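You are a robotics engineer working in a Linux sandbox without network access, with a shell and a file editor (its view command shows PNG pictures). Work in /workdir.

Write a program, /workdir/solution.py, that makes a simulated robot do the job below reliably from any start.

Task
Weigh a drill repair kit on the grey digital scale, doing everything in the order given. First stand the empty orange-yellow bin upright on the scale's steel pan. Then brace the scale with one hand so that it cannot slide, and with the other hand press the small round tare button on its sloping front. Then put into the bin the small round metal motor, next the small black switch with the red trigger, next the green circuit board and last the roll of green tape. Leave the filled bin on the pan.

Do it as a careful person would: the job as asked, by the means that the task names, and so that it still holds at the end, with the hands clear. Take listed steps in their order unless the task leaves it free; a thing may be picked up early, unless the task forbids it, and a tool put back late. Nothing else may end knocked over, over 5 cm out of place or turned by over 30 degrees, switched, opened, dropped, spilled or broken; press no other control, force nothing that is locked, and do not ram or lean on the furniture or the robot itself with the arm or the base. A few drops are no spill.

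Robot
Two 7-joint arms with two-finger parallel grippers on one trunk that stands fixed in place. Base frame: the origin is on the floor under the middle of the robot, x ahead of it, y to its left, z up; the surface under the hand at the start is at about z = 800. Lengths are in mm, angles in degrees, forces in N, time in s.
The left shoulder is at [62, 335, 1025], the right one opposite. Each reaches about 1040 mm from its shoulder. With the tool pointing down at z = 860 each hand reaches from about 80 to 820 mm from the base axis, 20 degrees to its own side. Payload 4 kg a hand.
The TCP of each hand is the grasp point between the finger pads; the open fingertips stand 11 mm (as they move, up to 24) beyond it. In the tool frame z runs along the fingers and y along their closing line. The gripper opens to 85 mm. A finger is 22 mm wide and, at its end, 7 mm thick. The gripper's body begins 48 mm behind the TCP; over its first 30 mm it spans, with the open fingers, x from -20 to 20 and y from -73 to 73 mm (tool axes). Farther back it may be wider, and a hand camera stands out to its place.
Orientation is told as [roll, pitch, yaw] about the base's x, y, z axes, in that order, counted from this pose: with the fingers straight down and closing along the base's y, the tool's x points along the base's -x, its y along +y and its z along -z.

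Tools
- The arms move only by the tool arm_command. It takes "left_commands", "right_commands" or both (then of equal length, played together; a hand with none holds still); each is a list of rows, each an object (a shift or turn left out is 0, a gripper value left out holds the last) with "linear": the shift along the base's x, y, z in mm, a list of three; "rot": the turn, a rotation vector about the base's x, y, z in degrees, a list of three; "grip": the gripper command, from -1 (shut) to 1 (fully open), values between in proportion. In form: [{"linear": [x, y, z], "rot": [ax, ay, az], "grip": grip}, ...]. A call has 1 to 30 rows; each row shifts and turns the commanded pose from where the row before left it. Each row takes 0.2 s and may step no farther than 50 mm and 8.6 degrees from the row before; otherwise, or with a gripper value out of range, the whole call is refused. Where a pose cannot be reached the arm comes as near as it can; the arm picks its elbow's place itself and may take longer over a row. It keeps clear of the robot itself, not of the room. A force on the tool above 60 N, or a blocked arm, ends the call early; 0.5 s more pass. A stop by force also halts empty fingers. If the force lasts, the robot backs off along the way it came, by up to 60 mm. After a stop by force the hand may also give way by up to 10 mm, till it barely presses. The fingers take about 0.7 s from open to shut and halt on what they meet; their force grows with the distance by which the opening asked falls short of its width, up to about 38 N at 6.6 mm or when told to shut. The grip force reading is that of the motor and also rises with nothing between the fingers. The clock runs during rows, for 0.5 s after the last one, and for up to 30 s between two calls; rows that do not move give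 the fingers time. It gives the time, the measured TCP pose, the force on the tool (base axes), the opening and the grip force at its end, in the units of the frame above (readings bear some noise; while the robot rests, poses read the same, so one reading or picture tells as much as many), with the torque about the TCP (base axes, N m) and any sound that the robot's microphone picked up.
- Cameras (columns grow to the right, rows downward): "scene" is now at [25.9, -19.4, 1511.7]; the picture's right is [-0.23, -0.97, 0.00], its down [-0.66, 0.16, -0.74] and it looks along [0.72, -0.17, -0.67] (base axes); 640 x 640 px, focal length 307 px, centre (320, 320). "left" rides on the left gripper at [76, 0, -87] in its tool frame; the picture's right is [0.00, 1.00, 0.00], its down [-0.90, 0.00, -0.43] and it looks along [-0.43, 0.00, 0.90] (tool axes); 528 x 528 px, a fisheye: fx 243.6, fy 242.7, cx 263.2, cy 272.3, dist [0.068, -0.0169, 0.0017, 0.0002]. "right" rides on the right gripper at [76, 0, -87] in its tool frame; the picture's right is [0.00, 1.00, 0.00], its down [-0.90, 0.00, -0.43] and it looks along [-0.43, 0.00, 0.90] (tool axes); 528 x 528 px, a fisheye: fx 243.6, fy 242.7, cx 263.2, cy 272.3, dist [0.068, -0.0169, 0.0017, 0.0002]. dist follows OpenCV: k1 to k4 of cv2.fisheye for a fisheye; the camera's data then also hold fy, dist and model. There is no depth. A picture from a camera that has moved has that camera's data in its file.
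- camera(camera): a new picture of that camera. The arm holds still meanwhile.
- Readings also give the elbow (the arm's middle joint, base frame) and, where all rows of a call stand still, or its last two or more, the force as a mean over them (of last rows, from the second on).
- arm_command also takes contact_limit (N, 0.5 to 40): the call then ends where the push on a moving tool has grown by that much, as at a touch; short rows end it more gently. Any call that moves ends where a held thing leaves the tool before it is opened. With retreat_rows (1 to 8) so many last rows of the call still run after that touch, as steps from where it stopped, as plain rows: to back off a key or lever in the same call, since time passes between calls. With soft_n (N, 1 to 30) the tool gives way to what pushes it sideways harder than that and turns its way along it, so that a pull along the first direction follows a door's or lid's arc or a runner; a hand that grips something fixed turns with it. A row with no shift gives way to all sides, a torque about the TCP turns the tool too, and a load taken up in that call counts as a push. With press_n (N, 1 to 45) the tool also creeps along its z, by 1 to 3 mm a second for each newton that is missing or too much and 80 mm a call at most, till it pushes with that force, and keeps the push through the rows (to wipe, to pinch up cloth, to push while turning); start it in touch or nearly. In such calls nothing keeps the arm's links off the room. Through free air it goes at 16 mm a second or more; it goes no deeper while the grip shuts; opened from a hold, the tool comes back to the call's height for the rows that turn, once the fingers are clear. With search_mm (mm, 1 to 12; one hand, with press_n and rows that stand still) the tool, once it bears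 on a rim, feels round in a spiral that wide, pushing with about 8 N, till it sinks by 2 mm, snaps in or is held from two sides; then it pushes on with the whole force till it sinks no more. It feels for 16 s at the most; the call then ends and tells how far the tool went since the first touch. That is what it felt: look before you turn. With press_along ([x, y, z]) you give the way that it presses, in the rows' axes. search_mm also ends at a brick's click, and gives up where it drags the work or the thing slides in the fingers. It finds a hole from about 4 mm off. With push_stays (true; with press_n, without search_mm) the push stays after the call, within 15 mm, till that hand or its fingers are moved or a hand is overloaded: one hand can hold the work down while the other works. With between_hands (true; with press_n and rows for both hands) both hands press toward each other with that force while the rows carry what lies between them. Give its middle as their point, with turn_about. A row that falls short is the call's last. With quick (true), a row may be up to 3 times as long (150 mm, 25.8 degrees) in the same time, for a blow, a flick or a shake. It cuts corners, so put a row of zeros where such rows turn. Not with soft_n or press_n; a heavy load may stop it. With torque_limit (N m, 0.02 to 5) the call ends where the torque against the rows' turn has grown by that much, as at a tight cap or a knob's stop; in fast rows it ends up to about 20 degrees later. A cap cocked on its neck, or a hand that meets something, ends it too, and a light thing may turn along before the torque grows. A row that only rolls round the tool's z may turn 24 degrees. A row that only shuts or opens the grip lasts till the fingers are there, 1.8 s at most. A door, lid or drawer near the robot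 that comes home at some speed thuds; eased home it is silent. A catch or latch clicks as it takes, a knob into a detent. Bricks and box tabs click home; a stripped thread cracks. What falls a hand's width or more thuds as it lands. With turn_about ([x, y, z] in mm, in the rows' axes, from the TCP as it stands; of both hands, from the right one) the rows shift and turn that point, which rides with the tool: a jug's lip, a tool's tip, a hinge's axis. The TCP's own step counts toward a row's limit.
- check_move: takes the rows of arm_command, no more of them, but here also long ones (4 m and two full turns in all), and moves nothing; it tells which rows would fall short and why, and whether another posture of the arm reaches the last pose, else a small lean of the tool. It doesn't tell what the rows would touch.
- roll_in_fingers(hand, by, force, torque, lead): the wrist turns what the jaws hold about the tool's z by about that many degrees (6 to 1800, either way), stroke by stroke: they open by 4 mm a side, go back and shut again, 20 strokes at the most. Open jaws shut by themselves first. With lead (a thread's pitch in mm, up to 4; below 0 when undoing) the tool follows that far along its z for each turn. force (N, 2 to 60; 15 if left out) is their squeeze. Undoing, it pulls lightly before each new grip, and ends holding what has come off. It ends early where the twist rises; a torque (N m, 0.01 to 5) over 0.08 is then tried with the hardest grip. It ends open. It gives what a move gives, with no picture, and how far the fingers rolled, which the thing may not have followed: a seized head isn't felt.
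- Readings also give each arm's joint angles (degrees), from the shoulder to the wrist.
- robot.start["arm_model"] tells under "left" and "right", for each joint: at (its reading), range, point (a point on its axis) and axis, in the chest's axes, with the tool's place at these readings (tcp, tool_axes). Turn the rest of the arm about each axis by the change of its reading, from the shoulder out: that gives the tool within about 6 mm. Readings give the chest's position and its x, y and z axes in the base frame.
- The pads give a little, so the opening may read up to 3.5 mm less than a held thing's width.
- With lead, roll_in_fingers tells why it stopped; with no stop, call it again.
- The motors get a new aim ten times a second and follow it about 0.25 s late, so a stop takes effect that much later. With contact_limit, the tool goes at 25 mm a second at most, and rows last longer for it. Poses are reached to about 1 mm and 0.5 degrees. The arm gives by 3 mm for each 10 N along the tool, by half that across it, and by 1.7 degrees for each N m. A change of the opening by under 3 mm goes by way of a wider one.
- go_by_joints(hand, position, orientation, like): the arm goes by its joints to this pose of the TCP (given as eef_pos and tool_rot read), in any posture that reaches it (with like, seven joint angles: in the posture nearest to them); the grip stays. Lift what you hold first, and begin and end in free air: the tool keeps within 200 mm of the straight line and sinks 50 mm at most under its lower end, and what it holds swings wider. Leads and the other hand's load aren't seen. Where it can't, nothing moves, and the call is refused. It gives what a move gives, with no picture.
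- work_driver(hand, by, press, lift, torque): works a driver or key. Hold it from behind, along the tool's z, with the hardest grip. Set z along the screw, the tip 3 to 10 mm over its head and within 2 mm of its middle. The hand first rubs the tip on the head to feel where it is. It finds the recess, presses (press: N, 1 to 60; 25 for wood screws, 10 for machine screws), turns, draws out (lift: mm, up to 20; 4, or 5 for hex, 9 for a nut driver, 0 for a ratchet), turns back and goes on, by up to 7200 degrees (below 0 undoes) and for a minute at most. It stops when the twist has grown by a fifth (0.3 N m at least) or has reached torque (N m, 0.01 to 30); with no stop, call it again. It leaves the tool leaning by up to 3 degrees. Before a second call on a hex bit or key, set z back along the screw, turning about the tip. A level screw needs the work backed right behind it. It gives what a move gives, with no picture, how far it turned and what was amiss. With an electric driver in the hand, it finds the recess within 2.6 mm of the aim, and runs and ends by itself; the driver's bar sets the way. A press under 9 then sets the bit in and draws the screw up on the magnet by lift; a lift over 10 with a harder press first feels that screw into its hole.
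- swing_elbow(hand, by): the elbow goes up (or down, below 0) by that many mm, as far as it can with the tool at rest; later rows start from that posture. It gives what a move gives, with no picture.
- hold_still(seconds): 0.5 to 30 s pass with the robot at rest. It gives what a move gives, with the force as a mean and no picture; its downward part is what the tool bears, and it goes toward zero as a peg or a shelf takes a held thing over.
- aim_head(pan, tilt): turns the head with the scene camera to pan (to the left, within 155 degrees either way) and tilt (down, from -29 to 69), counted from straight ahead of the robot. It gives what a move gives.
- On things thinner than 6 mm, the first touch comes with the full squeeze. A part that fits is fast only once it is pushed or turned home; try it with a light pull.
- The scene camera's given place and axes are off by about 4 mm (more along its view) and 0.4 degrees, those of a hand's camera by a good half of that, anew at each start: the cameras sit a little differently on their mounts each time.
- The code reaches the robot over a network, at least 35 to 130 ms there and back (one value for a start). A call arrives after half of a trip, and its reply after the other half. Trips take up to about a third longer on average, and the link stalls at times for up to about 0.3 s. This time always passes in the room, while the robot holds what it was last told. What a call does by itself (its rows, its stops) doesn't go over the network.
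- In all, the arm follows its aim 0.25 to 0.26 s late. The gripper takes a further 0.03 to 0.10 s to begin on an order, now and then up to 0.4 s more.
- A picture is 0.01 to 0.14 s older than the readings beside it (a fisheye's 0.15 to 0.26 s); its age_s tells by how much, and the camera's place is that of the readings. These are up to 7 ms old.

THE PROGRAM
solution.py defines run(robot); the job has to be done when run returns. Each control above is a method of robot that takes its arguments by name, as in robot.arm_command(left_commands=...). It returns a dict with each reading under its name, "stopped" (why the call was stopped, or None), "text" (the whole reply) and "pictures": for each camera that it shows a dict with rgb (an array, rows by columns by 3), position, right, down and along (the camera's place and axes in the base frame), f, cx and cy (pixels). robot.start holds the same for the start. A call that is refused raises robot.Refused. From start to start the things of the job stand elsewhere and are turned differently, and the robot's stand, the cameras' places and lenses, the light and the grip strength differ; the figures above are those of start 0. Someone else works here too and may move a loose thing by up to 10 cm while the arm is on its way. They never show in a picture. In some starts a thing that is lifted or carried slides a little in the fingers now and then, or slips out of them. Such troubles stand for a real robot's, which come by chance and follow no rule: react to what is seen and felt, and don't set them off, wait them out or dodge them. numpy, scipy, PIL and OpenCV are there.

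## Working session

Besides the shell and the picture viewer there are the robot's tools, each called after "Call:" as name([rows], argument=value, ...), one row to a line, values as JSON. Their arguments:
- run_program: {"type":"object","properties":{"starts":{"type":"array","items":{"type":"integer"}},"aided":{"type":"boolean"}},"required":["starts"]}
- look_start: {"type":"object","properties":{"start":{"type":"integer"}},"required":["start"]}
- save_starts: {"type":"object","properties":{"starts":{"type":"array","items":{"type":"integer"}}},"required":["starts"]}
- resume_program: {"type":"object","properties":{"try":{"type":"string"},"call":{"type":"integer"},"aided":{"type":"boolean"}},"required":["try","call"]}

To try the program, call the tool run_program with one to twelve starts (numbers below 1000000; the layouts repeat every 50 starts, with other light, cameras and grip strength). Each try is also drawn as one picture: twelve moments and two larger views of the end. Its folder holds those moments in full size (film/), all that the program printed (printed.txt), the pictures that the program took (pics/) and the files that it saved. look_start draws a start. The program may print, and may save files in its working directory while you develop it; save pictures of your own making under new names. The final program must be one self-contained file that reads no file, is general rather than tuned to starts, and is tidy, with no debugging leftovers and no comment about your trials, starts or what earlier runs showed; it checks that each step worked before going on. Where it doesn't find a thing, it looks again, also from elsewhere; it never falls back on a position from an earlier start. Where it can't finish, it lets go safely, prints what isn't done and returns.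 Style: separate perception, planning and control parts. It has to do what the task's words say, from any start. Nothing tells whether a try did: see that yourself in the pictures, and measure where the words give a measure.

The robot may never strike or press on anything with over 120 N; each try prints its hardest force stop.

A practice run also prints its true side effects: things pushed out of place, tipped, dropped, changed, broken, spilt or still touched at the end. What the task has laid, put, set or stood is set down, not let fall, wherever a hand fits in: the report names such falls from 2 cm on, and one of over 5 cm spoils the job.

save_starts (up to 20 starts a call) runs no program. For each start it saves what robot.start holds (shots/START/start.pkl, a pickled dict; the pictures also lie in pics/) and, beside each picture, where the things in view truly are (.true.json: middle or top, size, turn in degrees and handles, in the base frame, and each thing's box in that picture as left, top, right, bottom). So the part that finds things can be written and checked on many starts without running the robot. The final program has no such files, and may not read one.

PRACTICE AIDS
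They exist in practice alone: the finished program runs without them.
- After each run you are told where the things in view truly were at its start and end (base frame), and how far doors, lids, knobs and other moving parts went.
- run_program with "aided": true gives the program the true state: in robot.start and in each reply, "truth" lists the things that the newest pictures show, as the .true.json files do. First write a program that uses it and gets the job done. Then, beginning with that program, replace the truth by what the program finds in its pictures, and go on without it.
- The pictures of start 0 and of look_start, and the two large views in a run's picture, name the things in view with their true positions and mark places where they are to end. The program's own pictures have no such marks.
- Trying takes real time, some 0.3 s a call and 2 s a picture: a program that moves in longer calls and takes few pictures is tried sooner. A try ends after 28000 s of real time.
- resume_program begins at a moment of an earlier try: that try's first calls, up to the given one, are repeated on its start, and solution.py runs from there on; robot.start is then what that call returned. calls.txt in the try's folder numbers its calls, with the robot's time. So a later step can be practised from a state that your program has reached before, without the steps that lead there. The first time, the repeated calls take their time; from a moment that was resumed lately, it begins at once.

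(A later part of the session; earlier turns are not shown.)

```bash
cd /workdir; sed -n 1,420p solution.py
```

```text
"""Weighs a drill repair kit: bin on the pan, tare with the scale braced, four parts into the bin.

Lengths are in mm, angles in degrees, forces in N; places are in the robot's base frame.
The file has five parts: models of the things, perception, planning, control and the job.
"""
import copy
import itertools
from collections import namedtuple

import cv2
import numpy as np
from scipy.spatial.transform import Rotation, Slerp

# =====================================================================================
# Models: geometry of the things and of the robot
# =====================================================================================

TABLE = 800.0
UP = np.array([0.0, 0.0, 1.0])
HANDS = ("left", "right")
SIDE = {"left": 1.0, "right": -1.0}


def wrap(angle):
    return (angle + 180.0) % 360.0 - 180.0


def unit(vector):
    return vector / (np.linalg.norm(vector, axis=-1, keepdims=True) + 1e-9)


def level(heading):
    """Horizontal unit vector(s) with that heading."""
    angle = np.radians(heading)
    return np.stack([np.cos(angle), np.sin(angle), np.zeros_like(angle)], axis=-1)


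def turned(points, yaw):
    """Points turned about the vertical."""
    points = np.asarray(points, float)
    return (points[..., :1] * level(yaw) + points[..., 1:2] * level(np.add(yaw, 90.0))
            + points[..., 2:] * UP)


def tool_axes(heading, tilt):
    """Tool axes (as columns): the camera's side faces `heading` and the fingers lean that way by `tilt`."""
    heading, tilt = np.broadcast_arrays(np.asarray(heading, float), np.radians(tilt))
    ahead, cos, sin = level(heading), np.cos(tilt)[..., None], np.sin(tilt)[..., None]
    x, z = ahead * cos + UP * sin, ahead * sin - UP * cos
    return np.stack([x, np.cross(z, x), z], axis=-1)


ToolPose = namedtuple("ToolPose", "at heading tilt")


class Block(namedtuple("Block", "x y half_x half_y low high top side form rise", defaults=("", "", "box", 0.0))):
    """A piece of a thing: a box, an upright drum or a lying roller, with the materials of its top and sides.

    The top of a box may rise along x; `high` is then its height at the upper end.
    """

    def rings(self):
        """The two end outlines whose hull is the block."""
        if self.form == "box":
            across = np.array([[1.0, 1.0], [-1.0, 1.0], [-1.0, -1.0], [1.0, -1.0]])
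        else:
            across = level(np.arange(0.0, 360.0, 15.0))[:, :2]
        one = np.ones(len(across))
        if self.form == "roller":
            middle, radius = (self.low + self.high) / 2, (self.high - self.low) / 2
            return [np.column_stack([one * (self.x + end * self.half_x), self.y + across[:, 0] * self.half_y,
                                     middle + across[:, 1] * radius]) for end in (-1, 1)]
        flat = across * [self.half_x, self.half_y] + [self.x, self.y]
        top = self.high + self.rise * self.half_x * (across[:, 0] - 1)
        return [np.column_stack([flat, z]) for z in (np.minimum(self.low, top), top)]


# Where the fingers take a thing: the point between the pads, the heading of the hand (None: any),
# the width there and how high the fingertips stay above the surface under the thing.
Grip = namedtuple("Grip", "x y z heading width tips")

# One way in which a thing can rest: the height of its main face, what it looks like (from the bottom up),
# the turn after which it looks the same again (0: any), the room it takes and where to grip it.
Shape = namedtuple("Shape", "name face looks period bulk grips")


class Thing:
    """A shape resting on a level surface, with its own origin at `at` and turned by `yaw`."""

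    def __init__(self, shape, at, yaw, score=0.0):
        self.shape, self.at, self.yaw, self.score = shape, np.array(at, float), float(wrap(yaw)), score

    def to_base(self, points):
        return self.at + turned(points, self.yaw)

    def to_own(self, points):
        return turned(np.asarray(points, float) - self.at, -self.yaw)

    def moved_with(self, before, after):
        """The thing as it stands when what carries it has moved from `before` to `after`."""
        return Thing(self.shape, after.to_base(before.to_own(self.at)), self.yaw + after.yaw - before.yaw)

    def on_bench(self):
        return self.at[2] < TABLE + PAN_HEIGHT / 2

    def prisms(self, blocks=None):
        """Blocks as rows of x, y, yaw, half sizes, corner radius, rise and top in the base frame."""
        return np.array([[*self.to_base([b.x, b.y, 0.0])[:2], self.yaw, b.half_x, b.half_y,
                          b.half_x if b.form == "drum" else 0.0, b.rise, self.at[2] + b.high]
                         for b in (self.shape.bulk if blocks is None else blocks)])


BIN_HALF, BIN_HEIGHT, BIN_WALL = np.array([100.0, 70.0]), 50.0, 3.0
BIN = Shape("bin", BIN_HEIGHT,
            [Block(0, 0, *BIN_HALF, 0, 46, "orange", "orange"), Block(0, 0, *BIN_HALF + 2, 46, BIN_HEIGHT, "orange", "orange")],
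            180, [Block(0, 0, *BIN_HALF, 0, BIN_HEIGHT)],
            [grip for side in (-1, 1) for tips in (22, 31) for share in (0, -0.25, 0.25, -0.5, 0.5)
             for grip in (Grip(100 * share, side * 68.5, 40, 0, BIN_WALL, tips),
                          Grip(side * 98.5, 70 * share, 40, 90, BIN_WALL, tips))])


def bin_walls(height, thickness):
    """The bin's two short walls and its two long ones, thickened outward."""
    x, y = BIN_HALF - BIN_WALL + thickness / 2
    return ([Block(side * x, 0, thickness / 2, y + thickness / 2, 0, height) for side in (-1, 1)]
            + [Block(0, side * y, x + thickness / 2, thickness / 2, 0, height) for side in (-1, 1)])


MOTOR = Shape("motor", 57,
              [Block(0, 0, 18.5, 18.5, 0, 50, "steel", "steel", "drum"), Block(0, 0, 17.3, 17.3, 57, 57, "metal", "metal", "drum")]
              + [Block(x, y, 2 + abs(y) / 6, 2 + abs(x) / 6, 57, 57, "iron", "iron") for x, y in ((12, 0), (0, 12), (-12, 0), (0, -12))]
              + [Block(0, 0, 5.5, 5.5, 66, 77, "iron", "iron", "drum")],
              90, [Block(0, 0, 19, 19, 0, 70, form="drum")], [Grip(0, 0, 42, None, 38, 28)])
SWITCH = Shape("switch", 18,
               [Block(32.5, 4, 6, 14, 3, 15, "red", "red"), Block(0, 0.5, 16.5, 20.5, 0, 18, "dark", "dark"),
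                Block(-1.5, 3.7, 10.8, 12.5, 18, 21.5, "plate", "plate")],
               360, [Block(11, 0, 28, 22, 0, 21)], [Grip(0, 0, 12, 0, 42, tips) for tips in (4, 8)])
BOARD = Shape("board", 6,
              [Block(0, 0, 35, 23, 0, 2, "green", "green"), Block(0.5, 0, 4.5, 20.5, 2, 4, "gold", "gold"),
               Block(23, -11.5, 8, 7, 2, 4, "gold", "gold"), Block(-20, 0, 12.5, 20, 2, 17, "fins", "fins")],
              360, [Block(0, 0, 35, 23, 0, 18)], [Grip(-20, 0, 12, 0, 40, 6)])
TAPE = Shape("tape", 19,
             [Block(0, 0, 31, 31, 0, 19, "green", "green", "drum"), Block(0, 0, 21, 21, 19, 19, "gold", "gold", "drum"),
              Block(0, 0, 17.5, 17.5, 19, 19, "hole", "hole", "drum")],
             0, [Block(0, 0, 31, 31, 0, 19, form="drum")], [Grip(0, 0, 12, None, 62, tips) for tips in (4, 8)])

# The other ways in which the parts may come to rest after a fall.
MOTOR_LYING = Shape("motor", 19,
                    [Block(0, 0, 28, 18.5, 0.5, 37.5, "steel", "steel", "roller"), Block(-25, 0, 3.5, 18, 1, 37, "dark", "dark", "roller"),
                     Block(-18, 0, 3.5, 13, 35, 35, "shine", "shine"), Block(22, 0, 6.5, 13, 35, 35, "shine", "shine"),
                     Block(43, 0, 5.5, 5.5, 13.5, 24.5, "iron", "iron", "roller")],
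                    360, [Block(10, 0, 39, 19, 0, 38)], [Grip(0, 0, 19, 0, 38, tips) for tips in (5, 9)])
SWITCH_FLIPPED = SWITCH._replace(looks=[block._replace(y=-block.y) for block in SWITCH.looks[:2]])
SWITCH_ON_SIDE = Shape("switch", 30, [Block(32.5, 0, 6, 6, 7, 33, "red", "red"), Block(0, 0, 16.5, 9, 0, 42, "dark", "dark")],
                       360, [Block(11, 0, 28, 11, 0, 42)], [Grip(0, 0, 24, 0, 18, tips) for tips in (10, 20)])
BOARD_FLIPPED = Shape("board", 17, [Block(0, 0, 35, 23, 14, 17, "green", "green"), Block(0, 0, 31, 19, 17, 17, "dark", "dark")],
                      180, [Block(0, 0, 35, 23, 0, 20)], [Grip(0, 0, 14, 0, 46, 4)])
TAPE_ON_EDGE = Shape("tape", 31, [Block(0, 0, 9.5, 31, 0, 62, "green", "green", "roller")],
                     180, [Block(0, 0, 11, 31, 0, 62)], [Grip(0, 0, 38, 90, 19, 22)])

# The shapes of each thing; the first is the one in which it is laid out.
SHAPES = {"bin": [BIN], "tape": [TAPE, TAPE_ON_EDGE], "board": [BOARD, BOARD_FLIPPED],
          "switch": [SWITCH, SWITCH_FLIPPED, SWITCH_ON_SIDE], "motor": [MOTOR, MOTOR_LYING]}
PARTS = ("motor", "switch", "board", "tape")

# The scale's own frame lies on the table under the pan's middle; x points to its back, y to its left.
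PAN_HALF, PAN_HEIGHT = np.array([114.0, 158.0]), 105.0
SLOPE = np.radians(31.0)
BUTTON = np.array([-165.0, -60.0, 66.0])
BUTTON_AXIS = np.array([np.sin(SLOPE), 0.0, -np.cos(SLOPE)])
DIGITS = np.array([120.0, 0.0, 381.0])
HOUSING = [Block(0, 0, 120, 150, 12, 88, "paint", "shade"), Block(-160, 0, 40, 150, 12, 88, "paint", "shade", rise=np.tan(SLOPE))]
PAN = Block(0, 0, *PAN_HALF, 98, PAN_HEIGHT, "pan", "pan")
MAST = [Block(137, 0, 13, 13, 88, 330, "paint", "paint", "drum"), Block(140, 0, 24, 88, 320, 420)]
SCALE = Shape("scale", PAN_HEIGHT, HOUSING + [MAST[0]._replace(high=150), PAN], 360, [PAN] + HOUSING, [])
KEY = Shape("button", BUTTON[2], [Block(2.5, 0, 8, 8.5, 68, 71, "iron", "iron", "drum", np.tan(SLOPE))], 360, [], [])


def size_of(shape):
    return max(max(abs(block.x) + block.half_x, abs(block.y) + block.half_y) for block in shape.looks)


def is_round(shape):
    return shape.bulk[0].form == "drum"


def slope_point(x, y):
    """The point of the scale's sloping front above (x, y), in the scale's frame."""
    return np.array([x, y, 40.0 + (x + 200.0) * np.tan(SLOPE)])


UPPER_ARM, FOREARM, HAND_LENGTH, FULL_OPENING = 420.8, 314.3, 309.5, 85.0


def shoulder(hand):
    return np.array([62.0, 332.0 * SIDE[hand], 1025.0])


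def tip_reach(opening):
    """How far the fingertips stand beyond the TCP."""
    return np.sqrt(57.15 ** 2 - (opening / 2 - 4.9) ** 2) - 32.5


def hand_balls(opening):
    """The hand up to the wrist as balls in the tool frame: rows of x, y, z and radius."""
    tip, pad = tip_reach(opening), opening / 2
    knuckle_y, knuckle_z = np.interp(opening, [0, 50, 85], [55, 62, 62]), np.interp(opening, [0, 85], [-60, -86])
    rods = [((0, 0, -120), (0, 0, -200), 39, 4), ((0, 0, -225), (0, 0, -HAND_LENGTH), 47, 3),
            ((0, -22, -68), (0, 22, -68), 20, 3), ((0, -22, -90), (0, 22, -90), 21, 3),
            ((58, 0, -112), (82, 0, -99), 22, 2), ((68, -30, -154), (68, 30, -154), 18, 4)]
    for s, f in itertools.product((-1, 1), (-1, 1)):
        rods += [((s * 8, f * (pad + 3.5), tip - 3), (s * 8, f * (pad + 3.5), tip - 36), 3.5, 6),
                 ((s * 4, f * (pad + 6.5), tip - 11), (s * 4, f * (pad + 6.5), tip - 40), 6, 4),
                 ((s * 6, f * (pad + 24), tip - 48), (s * 6, f * knuckle_y, knuckle_z), 7.5, 7),
                 ((s * 12.5, f * (pad + 8), tip - 50), (s * 12.5, f * 13, -77), 7, 5)]
    return np.vstack([np.column_stack([np.linspace(a, b, count), np.full(count, radius)])
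                      for a, b, radius, count in rods])


# =====================================================================================
# Perception: each thing is drawn as the camera would see it and compared with the picture
# =====================================================================================

# Rough colours of the materials, which only serve to draw the edges that are expected between them.
COLOURS = {"bench": (110, 110, 110), "orange": (240, 150, 30), "green": (50, 150, 70), "red": (210, 40, 40),
           "gold": (210, 180, 110), "dark": (35, 35, 35), "plate": (170, 170, 170), "fins": (170, 170, 170),
           "hole": (50, 50, 50), "metal": (190, 190, 190), "steel": (70, 70, 70), "iron": (60, 60, 60),
           "shine": (170, 170, 170), "paint": (170, 170, 170), "shade": (150, 150, 150), "pan": (250, 250, 250)}
MATERIALS = list(COLOURS)
TELLING = {"orange", "green", "red", "gold"}

# Scores of a match: enough for most things, for small round grey ones, for the scale, and beyond doubt.
FOUND, GREY_FOUND, SCALE_FOUND, SURE = 0.42, 0.52, 0.33, 0.58
# The share of that score which will do for a fallen thing, as it may lean on something.
LENIENT = 0.78


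def ramp(value, start, end):
    return np.clip((value - start) / (end - start), 0.0, 1.0).astype(np.float32)


def blurred(image, sigma):
    return cv2.GaussianBlur(image, (0, 0), sigma)


class Picture:
    """One picture with its camera, and the pixels of it that neither the lens's rim nor the robot hides."""

    def __init__(self, data, robot_balls):
        self.rgb, self.eye = np.ascontiguousarray(data["rgb"], np.uint8), np.array(data["position"], float)
        self.axes = np.array([data["right"], data["down"], data["along"]], float)
        self.focal, self.centre = np.array([data["f"], data.get("fy", data["f"])]), np.array([data["cx"], data["cy"]])
        self.dist, self.only_changes = data.get("dist"), False
        self.clear = np.full(self.rgb.shape[:2], 255, np.uint8)
        if self.dist is not None:
            rows, columns = np.indices(self.clear.shape)
            self.clear[np.hypot(columns - self.centre[0], rows - self.centre[1]) > 1.13 * self.focal[0]] = 0
        self.hide(robot_balls)

    def hide(self, balls):
        """Marks what lies behind these balls as unseen."""
        ranges = np.linalg.norm(balls[:, :3] - self.eye, axis=1)
        ahead = (balls[:, :3] - self.eye) @ self.axes[2] > 0.3 * ranges
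        for pixel, radius in zip(self.project(balls[ahead, :3]), (self.focal[0] * (balls[:, 3] + 1.5) / ranges)[ahead]):
            cv2.circle(self.clear, pixel.round().astype(int).tolist(), int(radius + 1), 0, -1)
        self.clear = cv2.morphologyEx(self.clear, cv2.MORPH_OPEN, np.ones((11, 11), np.uint8))

    def changes_since(self, earlier):
        """This picture of the head camera with all hidden that looked the same in an earlier one."""
        pixels = np.dstack(np.indices(self.clear.shape)[::-1])
        pixels = earlier.project(self.point_at(pixels)).astype(np.float32)
        before, seen = (cv2.remap(image, pixels, None, cv2.INTER_LINEAR) for image in (earlier.rgb, earlier.clear))
        ratio = np.log((blurred(self.rgb.astype(np.float32), 1.5) + 30) / (blurred(before.astype(np.float32), 1.5) + 30))
        changed = blurred(np.abs(ratio - np.median(ratio, axis=(0, 1))).max(axis=2), 2.0) > 0.1
        changed &= cv2.erode(seen & self.clear, np.ones((15, 15), np.uint8)) > 0
        changes = copy.copy(self)
        changes.clear, changes.only_changes = self.clear * cv2.dilate(changed.astype(np.uint8), np.ones((19, 19), np.uint8)), True
        return changes

    def point_at(self, pixels):
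        """Points a metre ahead of the head camera that are seen at these pixels."""
        return self.eye + 1000 * (self.axes[2] + (pixels - self.centre) / self.focal @ self.axes[:2])

    def project(self, points):
        seen = (points - self.eye) @ self.axes.T
        off_axis = np.hypot(seen[..., 0], seen[..., 1]) + 1e-9
        angle = np.arctan2(off_axis, seen[..., 2])
        if self.dist is None:
            spread = np.tan(np.minimum(angle, 1.5))
        else:
            spread = angle * np.polyval([*self.dist[::-1], 1.0], angle ** 2)
        return seen[..., :2] * (spread / off_axis)[..., None] * self.focal + self.centre

    def cast(self, points, height):
        """Where the lines of sight through the points meet a level plane."""
        sight = np.asarray(points) - self.eye
        return self.eye + sight * (height - self.eye[2]) / np.minimum(sight[..., 2:], -1.0)

    def faces(self, point):
        """Whether a point lies well within the camera's field and is looked down on."""
        sight = unit(point - self.eye)
        return sight @ self.axes[2] > 0.45 and sight[2] < -0.4

    def shows(self, thing):
        """Whether the greater part of a thing would be in view."""
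        pixels = self.project(thing.to_base(footprint(thing.shape)[:, :3] + thing.shape.face * UP))
        return cv2.remap(self.clear, pixels[None].astype(np.float32), None, cv2.INTER_NEAREST).mean() > 0.6 * 255

    def pixel_size(self, point):
        return np.linalg.norm(point - self.eye) / self.focal[0]

    def from_above(self, middle, half, grain):
        """The picture laid flat on the level plane through `middle` (rows along x), and how far each cell is seen."""
        steps = grain * np.arange(-int(half / grain), int(half / grain) + 1)
        points = middle + np.stack(np.broadcast_arrays(steps[:, None], steps, 0.0), axis=-1)
        pixels = self.project(points).astype(np.float32)
        coarser = grain / self.pixel_size(middle)
        rgb = cv2.remap(blurred(self.rgb, 0.4 * coarser) if coarser > 1.3 else self.rgb, pixels, None, cv2.INTER_LINEAR)
        return rgb.astype(np.float32), cv2.remap(self.clear, pixels, None, cv2.INTER_NEAREST).astype(np.float32) / 255

    def bench_colour(self, middle, half):
        """The usual grey around a place, which gives the picture's brightness and colour cast there."""
        rgb, seen = self.from_above(middle, half, half / 30)
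        greys = rgb[(seen > 0) & (np.ptp(rgb, axis=2) < 0.4 * rgb.max(axis=2))]
        if len(greys) < 50:
            return np.full(3, 110.0, np.float32)
        order = np.argsort(greys.sum(axis=1))
        return greys[order[len(order) // 2:3 * len(order) // 4]].mean(axis=0)


def edge_field(rgb, softness):
    """Edges as two maps, the cosine and sine of twice their direction, and their steepness."""
    shades = blurred(np.log(rgb + 40.0), softness)
    dx, dy = (cv2.Sobel(shades, cv2.CV_32F, *order, scale=softness / 8) for order in ((1, 0), (0, 1)))
    xx, yy, xy = (dx * dx).mean(axis=2), (dy * dy).mean(axis=2), (dx * dy).mean(axis=2)
    power = xx + yy
    return np.dstack([xx - yy, 2 * xy]) / (0.5 * power + blurred(power, 2.5 * softness) + 0.012 ** 2)[..., None], np.sqrt(power)


def material_maps(rgb, bench, steepness, softness):
    """For each material, how much each cell looks like it, from 0 to 1."""
    red, green, blue = np.moveaxis(rgb * (bench.mean() / bench) ** 0.7, 2, 0)
    light, floor = (red + green + blue) / (3 * bench.mean()), 0.25 * bench.mean()
    maps = {"green": ramp((green - np.maximum(red, blue)) / (green + floor), 0.03, 0.15),
            "red": ramp((red - green - 2 * np.maximum(green - blue, 0)) / (red + floor), 0.1, 0.3),
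            "gold": ramp((np.minimum(red, green) - blue) / (red + floor), 0.06, 0.18) * ramp(red / (green + 1), 0.75, 0.95)}
    warmth = (np.minimum(red, 2 * green) - blue) / (red + floor) * (1 + ramp(rgb[..., 1], 170, 230))
    maps["orange"] = ramp(warmth, 0.25, 0.45) * (1 - maps["red"]) * ramp(red / (green + 1), 0.85, 0.95)
    grey = 1 - np.maximum.reduce([maps["green"], maps["red"], maps["orange"]])
    busy = ramp(blurred(steepness, 2.5 * softness), 0.012, 0.04)
    unlike_bench = np.maximum(busy, ramp(np.abs(np.log(light + 0.01)), 0.15, 0.5))
    maps.update(dark=grey * ramp(light, 0.9, 0.6), plate=grey * ramp(light, 0.5, 0.9), fins=grey * unlike_bench,
                hole=1 - maps["green"], metal=grey * unlike_bench, steel=unlike_bench, shine=ramp(light, 0.7, 1.3),
                iron=grey * ramp(rgb.mean(axis=2) / (blurred(rgb.mean(axis=2), 4 * softness + 2) + 1), 1.15, 0.85))
    maps["bench"] = np.maximum(grey * ramp(light, 0.35, 0.6) * ramp(steepness, 0.06, 0.02), maps["orange"])
    return maps


def draw(picture, thing, half, grain, middle):
    """The thing as it would look in the flat view about `middle`: a map of materials and one of colours."""
    count = int(half / grain)
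    labels = np.zeros((2 * count + 1, 2 * count + 1), np.uint8)
    colours = np.full(labels.shape + (3,), COLOURS["bench"], np.uint8)
    for block in thing.shape.looks:
        cells = (picture.cast(thing.to_base(np.vstack(block.rings())), middle[2]) - middle)[:, 1::-1] / grain + count
        cells = np.clip(16 * cells, -1e6, 1e6).round().astype(np.int32)
        faces = [(cells, block.side)] + ([] if block.form == "roller" else [(cells[len(cells) // 2:], block.top)])
        for corners, material in faces:
            hull = cv2.convexHull(corners)
            cv2.fillConvexPoly(labels, hull, MATERIALS.index(material), cv2.LINE_8, 4)
            cv2.fillConvexPoly(colours, hull, COLOURS[material], cv2.LINE_8, 4)
    return labels, colours.astype(np.float32)


def peaks_of(values):
    """The cells of a map that stand out from their surroundings, the highest first."""
    peaks = np.argwhere(values == cv2.dilate(values, np.ones((9, 9), np.uint8)))
    return peaks[np.argsort(-values[tuple(peaks.T)])]


def matches(picture, guess, reach, turns, grain, bench):
    """The best few fits of a shape within `reach` of a guess, turned from it by one of `turns`, with their scores."""
    shape = guess.shape
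    middle = guess.at + shape.face * UP
    outline = picture.cast(guess.to_base(np.vstack([ring for block in shape.looks for ring in block.rings()])), middle[2])
    softness = max(0.8, 0.6 * picture.pixel_size(middle) / grain)
    margin = int(2 * softness + 5 / grain) + 1
    half = min(np.linalg.norm(outline - middle, axis=1).max(), 330.0) + (margin + 2) * grain
    count = int(reach / grain)
    rgb, seen = picture.from_above(middle, (int(half / grain) + count + 0.5) * grain, grain)
    edges, steepness = edge_field(rgb, softness)
    maps = material_maps(rgb, bench, steepness, softness)
    if shape is BIN:
        maps["bench"] = 1 - maps["orange"]
        edges = edge_field(np.dstack([200 * maps["orange"]] * 3), softness)[0] / 2 + edges / 2
    elif shape is SCALE:
        maps, seen = {}, seen * (blurred(maps["orange"], 2) < 0.1)
    seen = cv2.erode(seen, np.ones((3, 3), np.uint8))

    def mean_over(weights, values, doubt):
        total = float(weights.sum())
        return (cv2.matchTemplate(*values, cv2.TM_CCORR) + 0.1 * total * doubt) / (
            cv2.matchTemplate(seen, weights, cv2.TM_CCORR) + 0.1 * total)

    scores = []
    for turn in turns:
        labels, colours = draw(picture, Thing(shape, guess.at, guess.yaw + turn), half, grain, middle)
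        lines = edge_field(colours, softness)[0]
        terms = {"edges": mean_over(np.linalg.norm(lines, axis=2), (edges * seen[..., None], lines), 0.0)}
        body = (labels > 0).astype(np.uint8)
        around = cv2.dilate(body, np.ones((2 * margin + 1,) * 2, np.uint8)) - cv2.dilate(body, np.ones((3, 3), np.uint8))
        for index in np.unique(labels):
            if MATERIALS[index] in maps:
                region = ((labels == index) if index else around).astype(np.float32)
                terms[MATERIALS[index]] = mean_over(region, (maps[MATERIALS[index]] * seen, region), 0.2)
        logs = [np.log(np.maximum(term, 0.02)) for term in terms.values()]
        scores.append(np.exp((logs[0] + np.mean(logs[1:] or logs, axis=0)) / 2))
    best, turn = np.max(scores, axis=0), np.take(turns, np.argmax(scores, axis=0))
    return [Thing(shape, guess.at + [grain * (i - count), grain * (j - count), 0.0], guess.yaw + turn[i, j], float(best[i, j]))
            for i, j in peaks_of(best)[:5]]
```

```bash
cd /workdir; ls runs/025_start314; ls runs/025_start314/film; cat runs/025_start314/printed.txt
```

```text
calls.txt
film
film.png
pics
printed.txt
solution.py
00_0s.png
01_17s.png
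02_41s.png
03_55s.png
04_67s.png
05_85s.png
06_108s.png
07_131s.png
08_175s.png
09_208s.png
10_264s.png
11_295s.png
Trying again because the switch is not where it was seen.
Trying again because the board has slipped out of the fingers.
The bin stands on the tared scale with the motor, the switch, the board and the tape in it.
```

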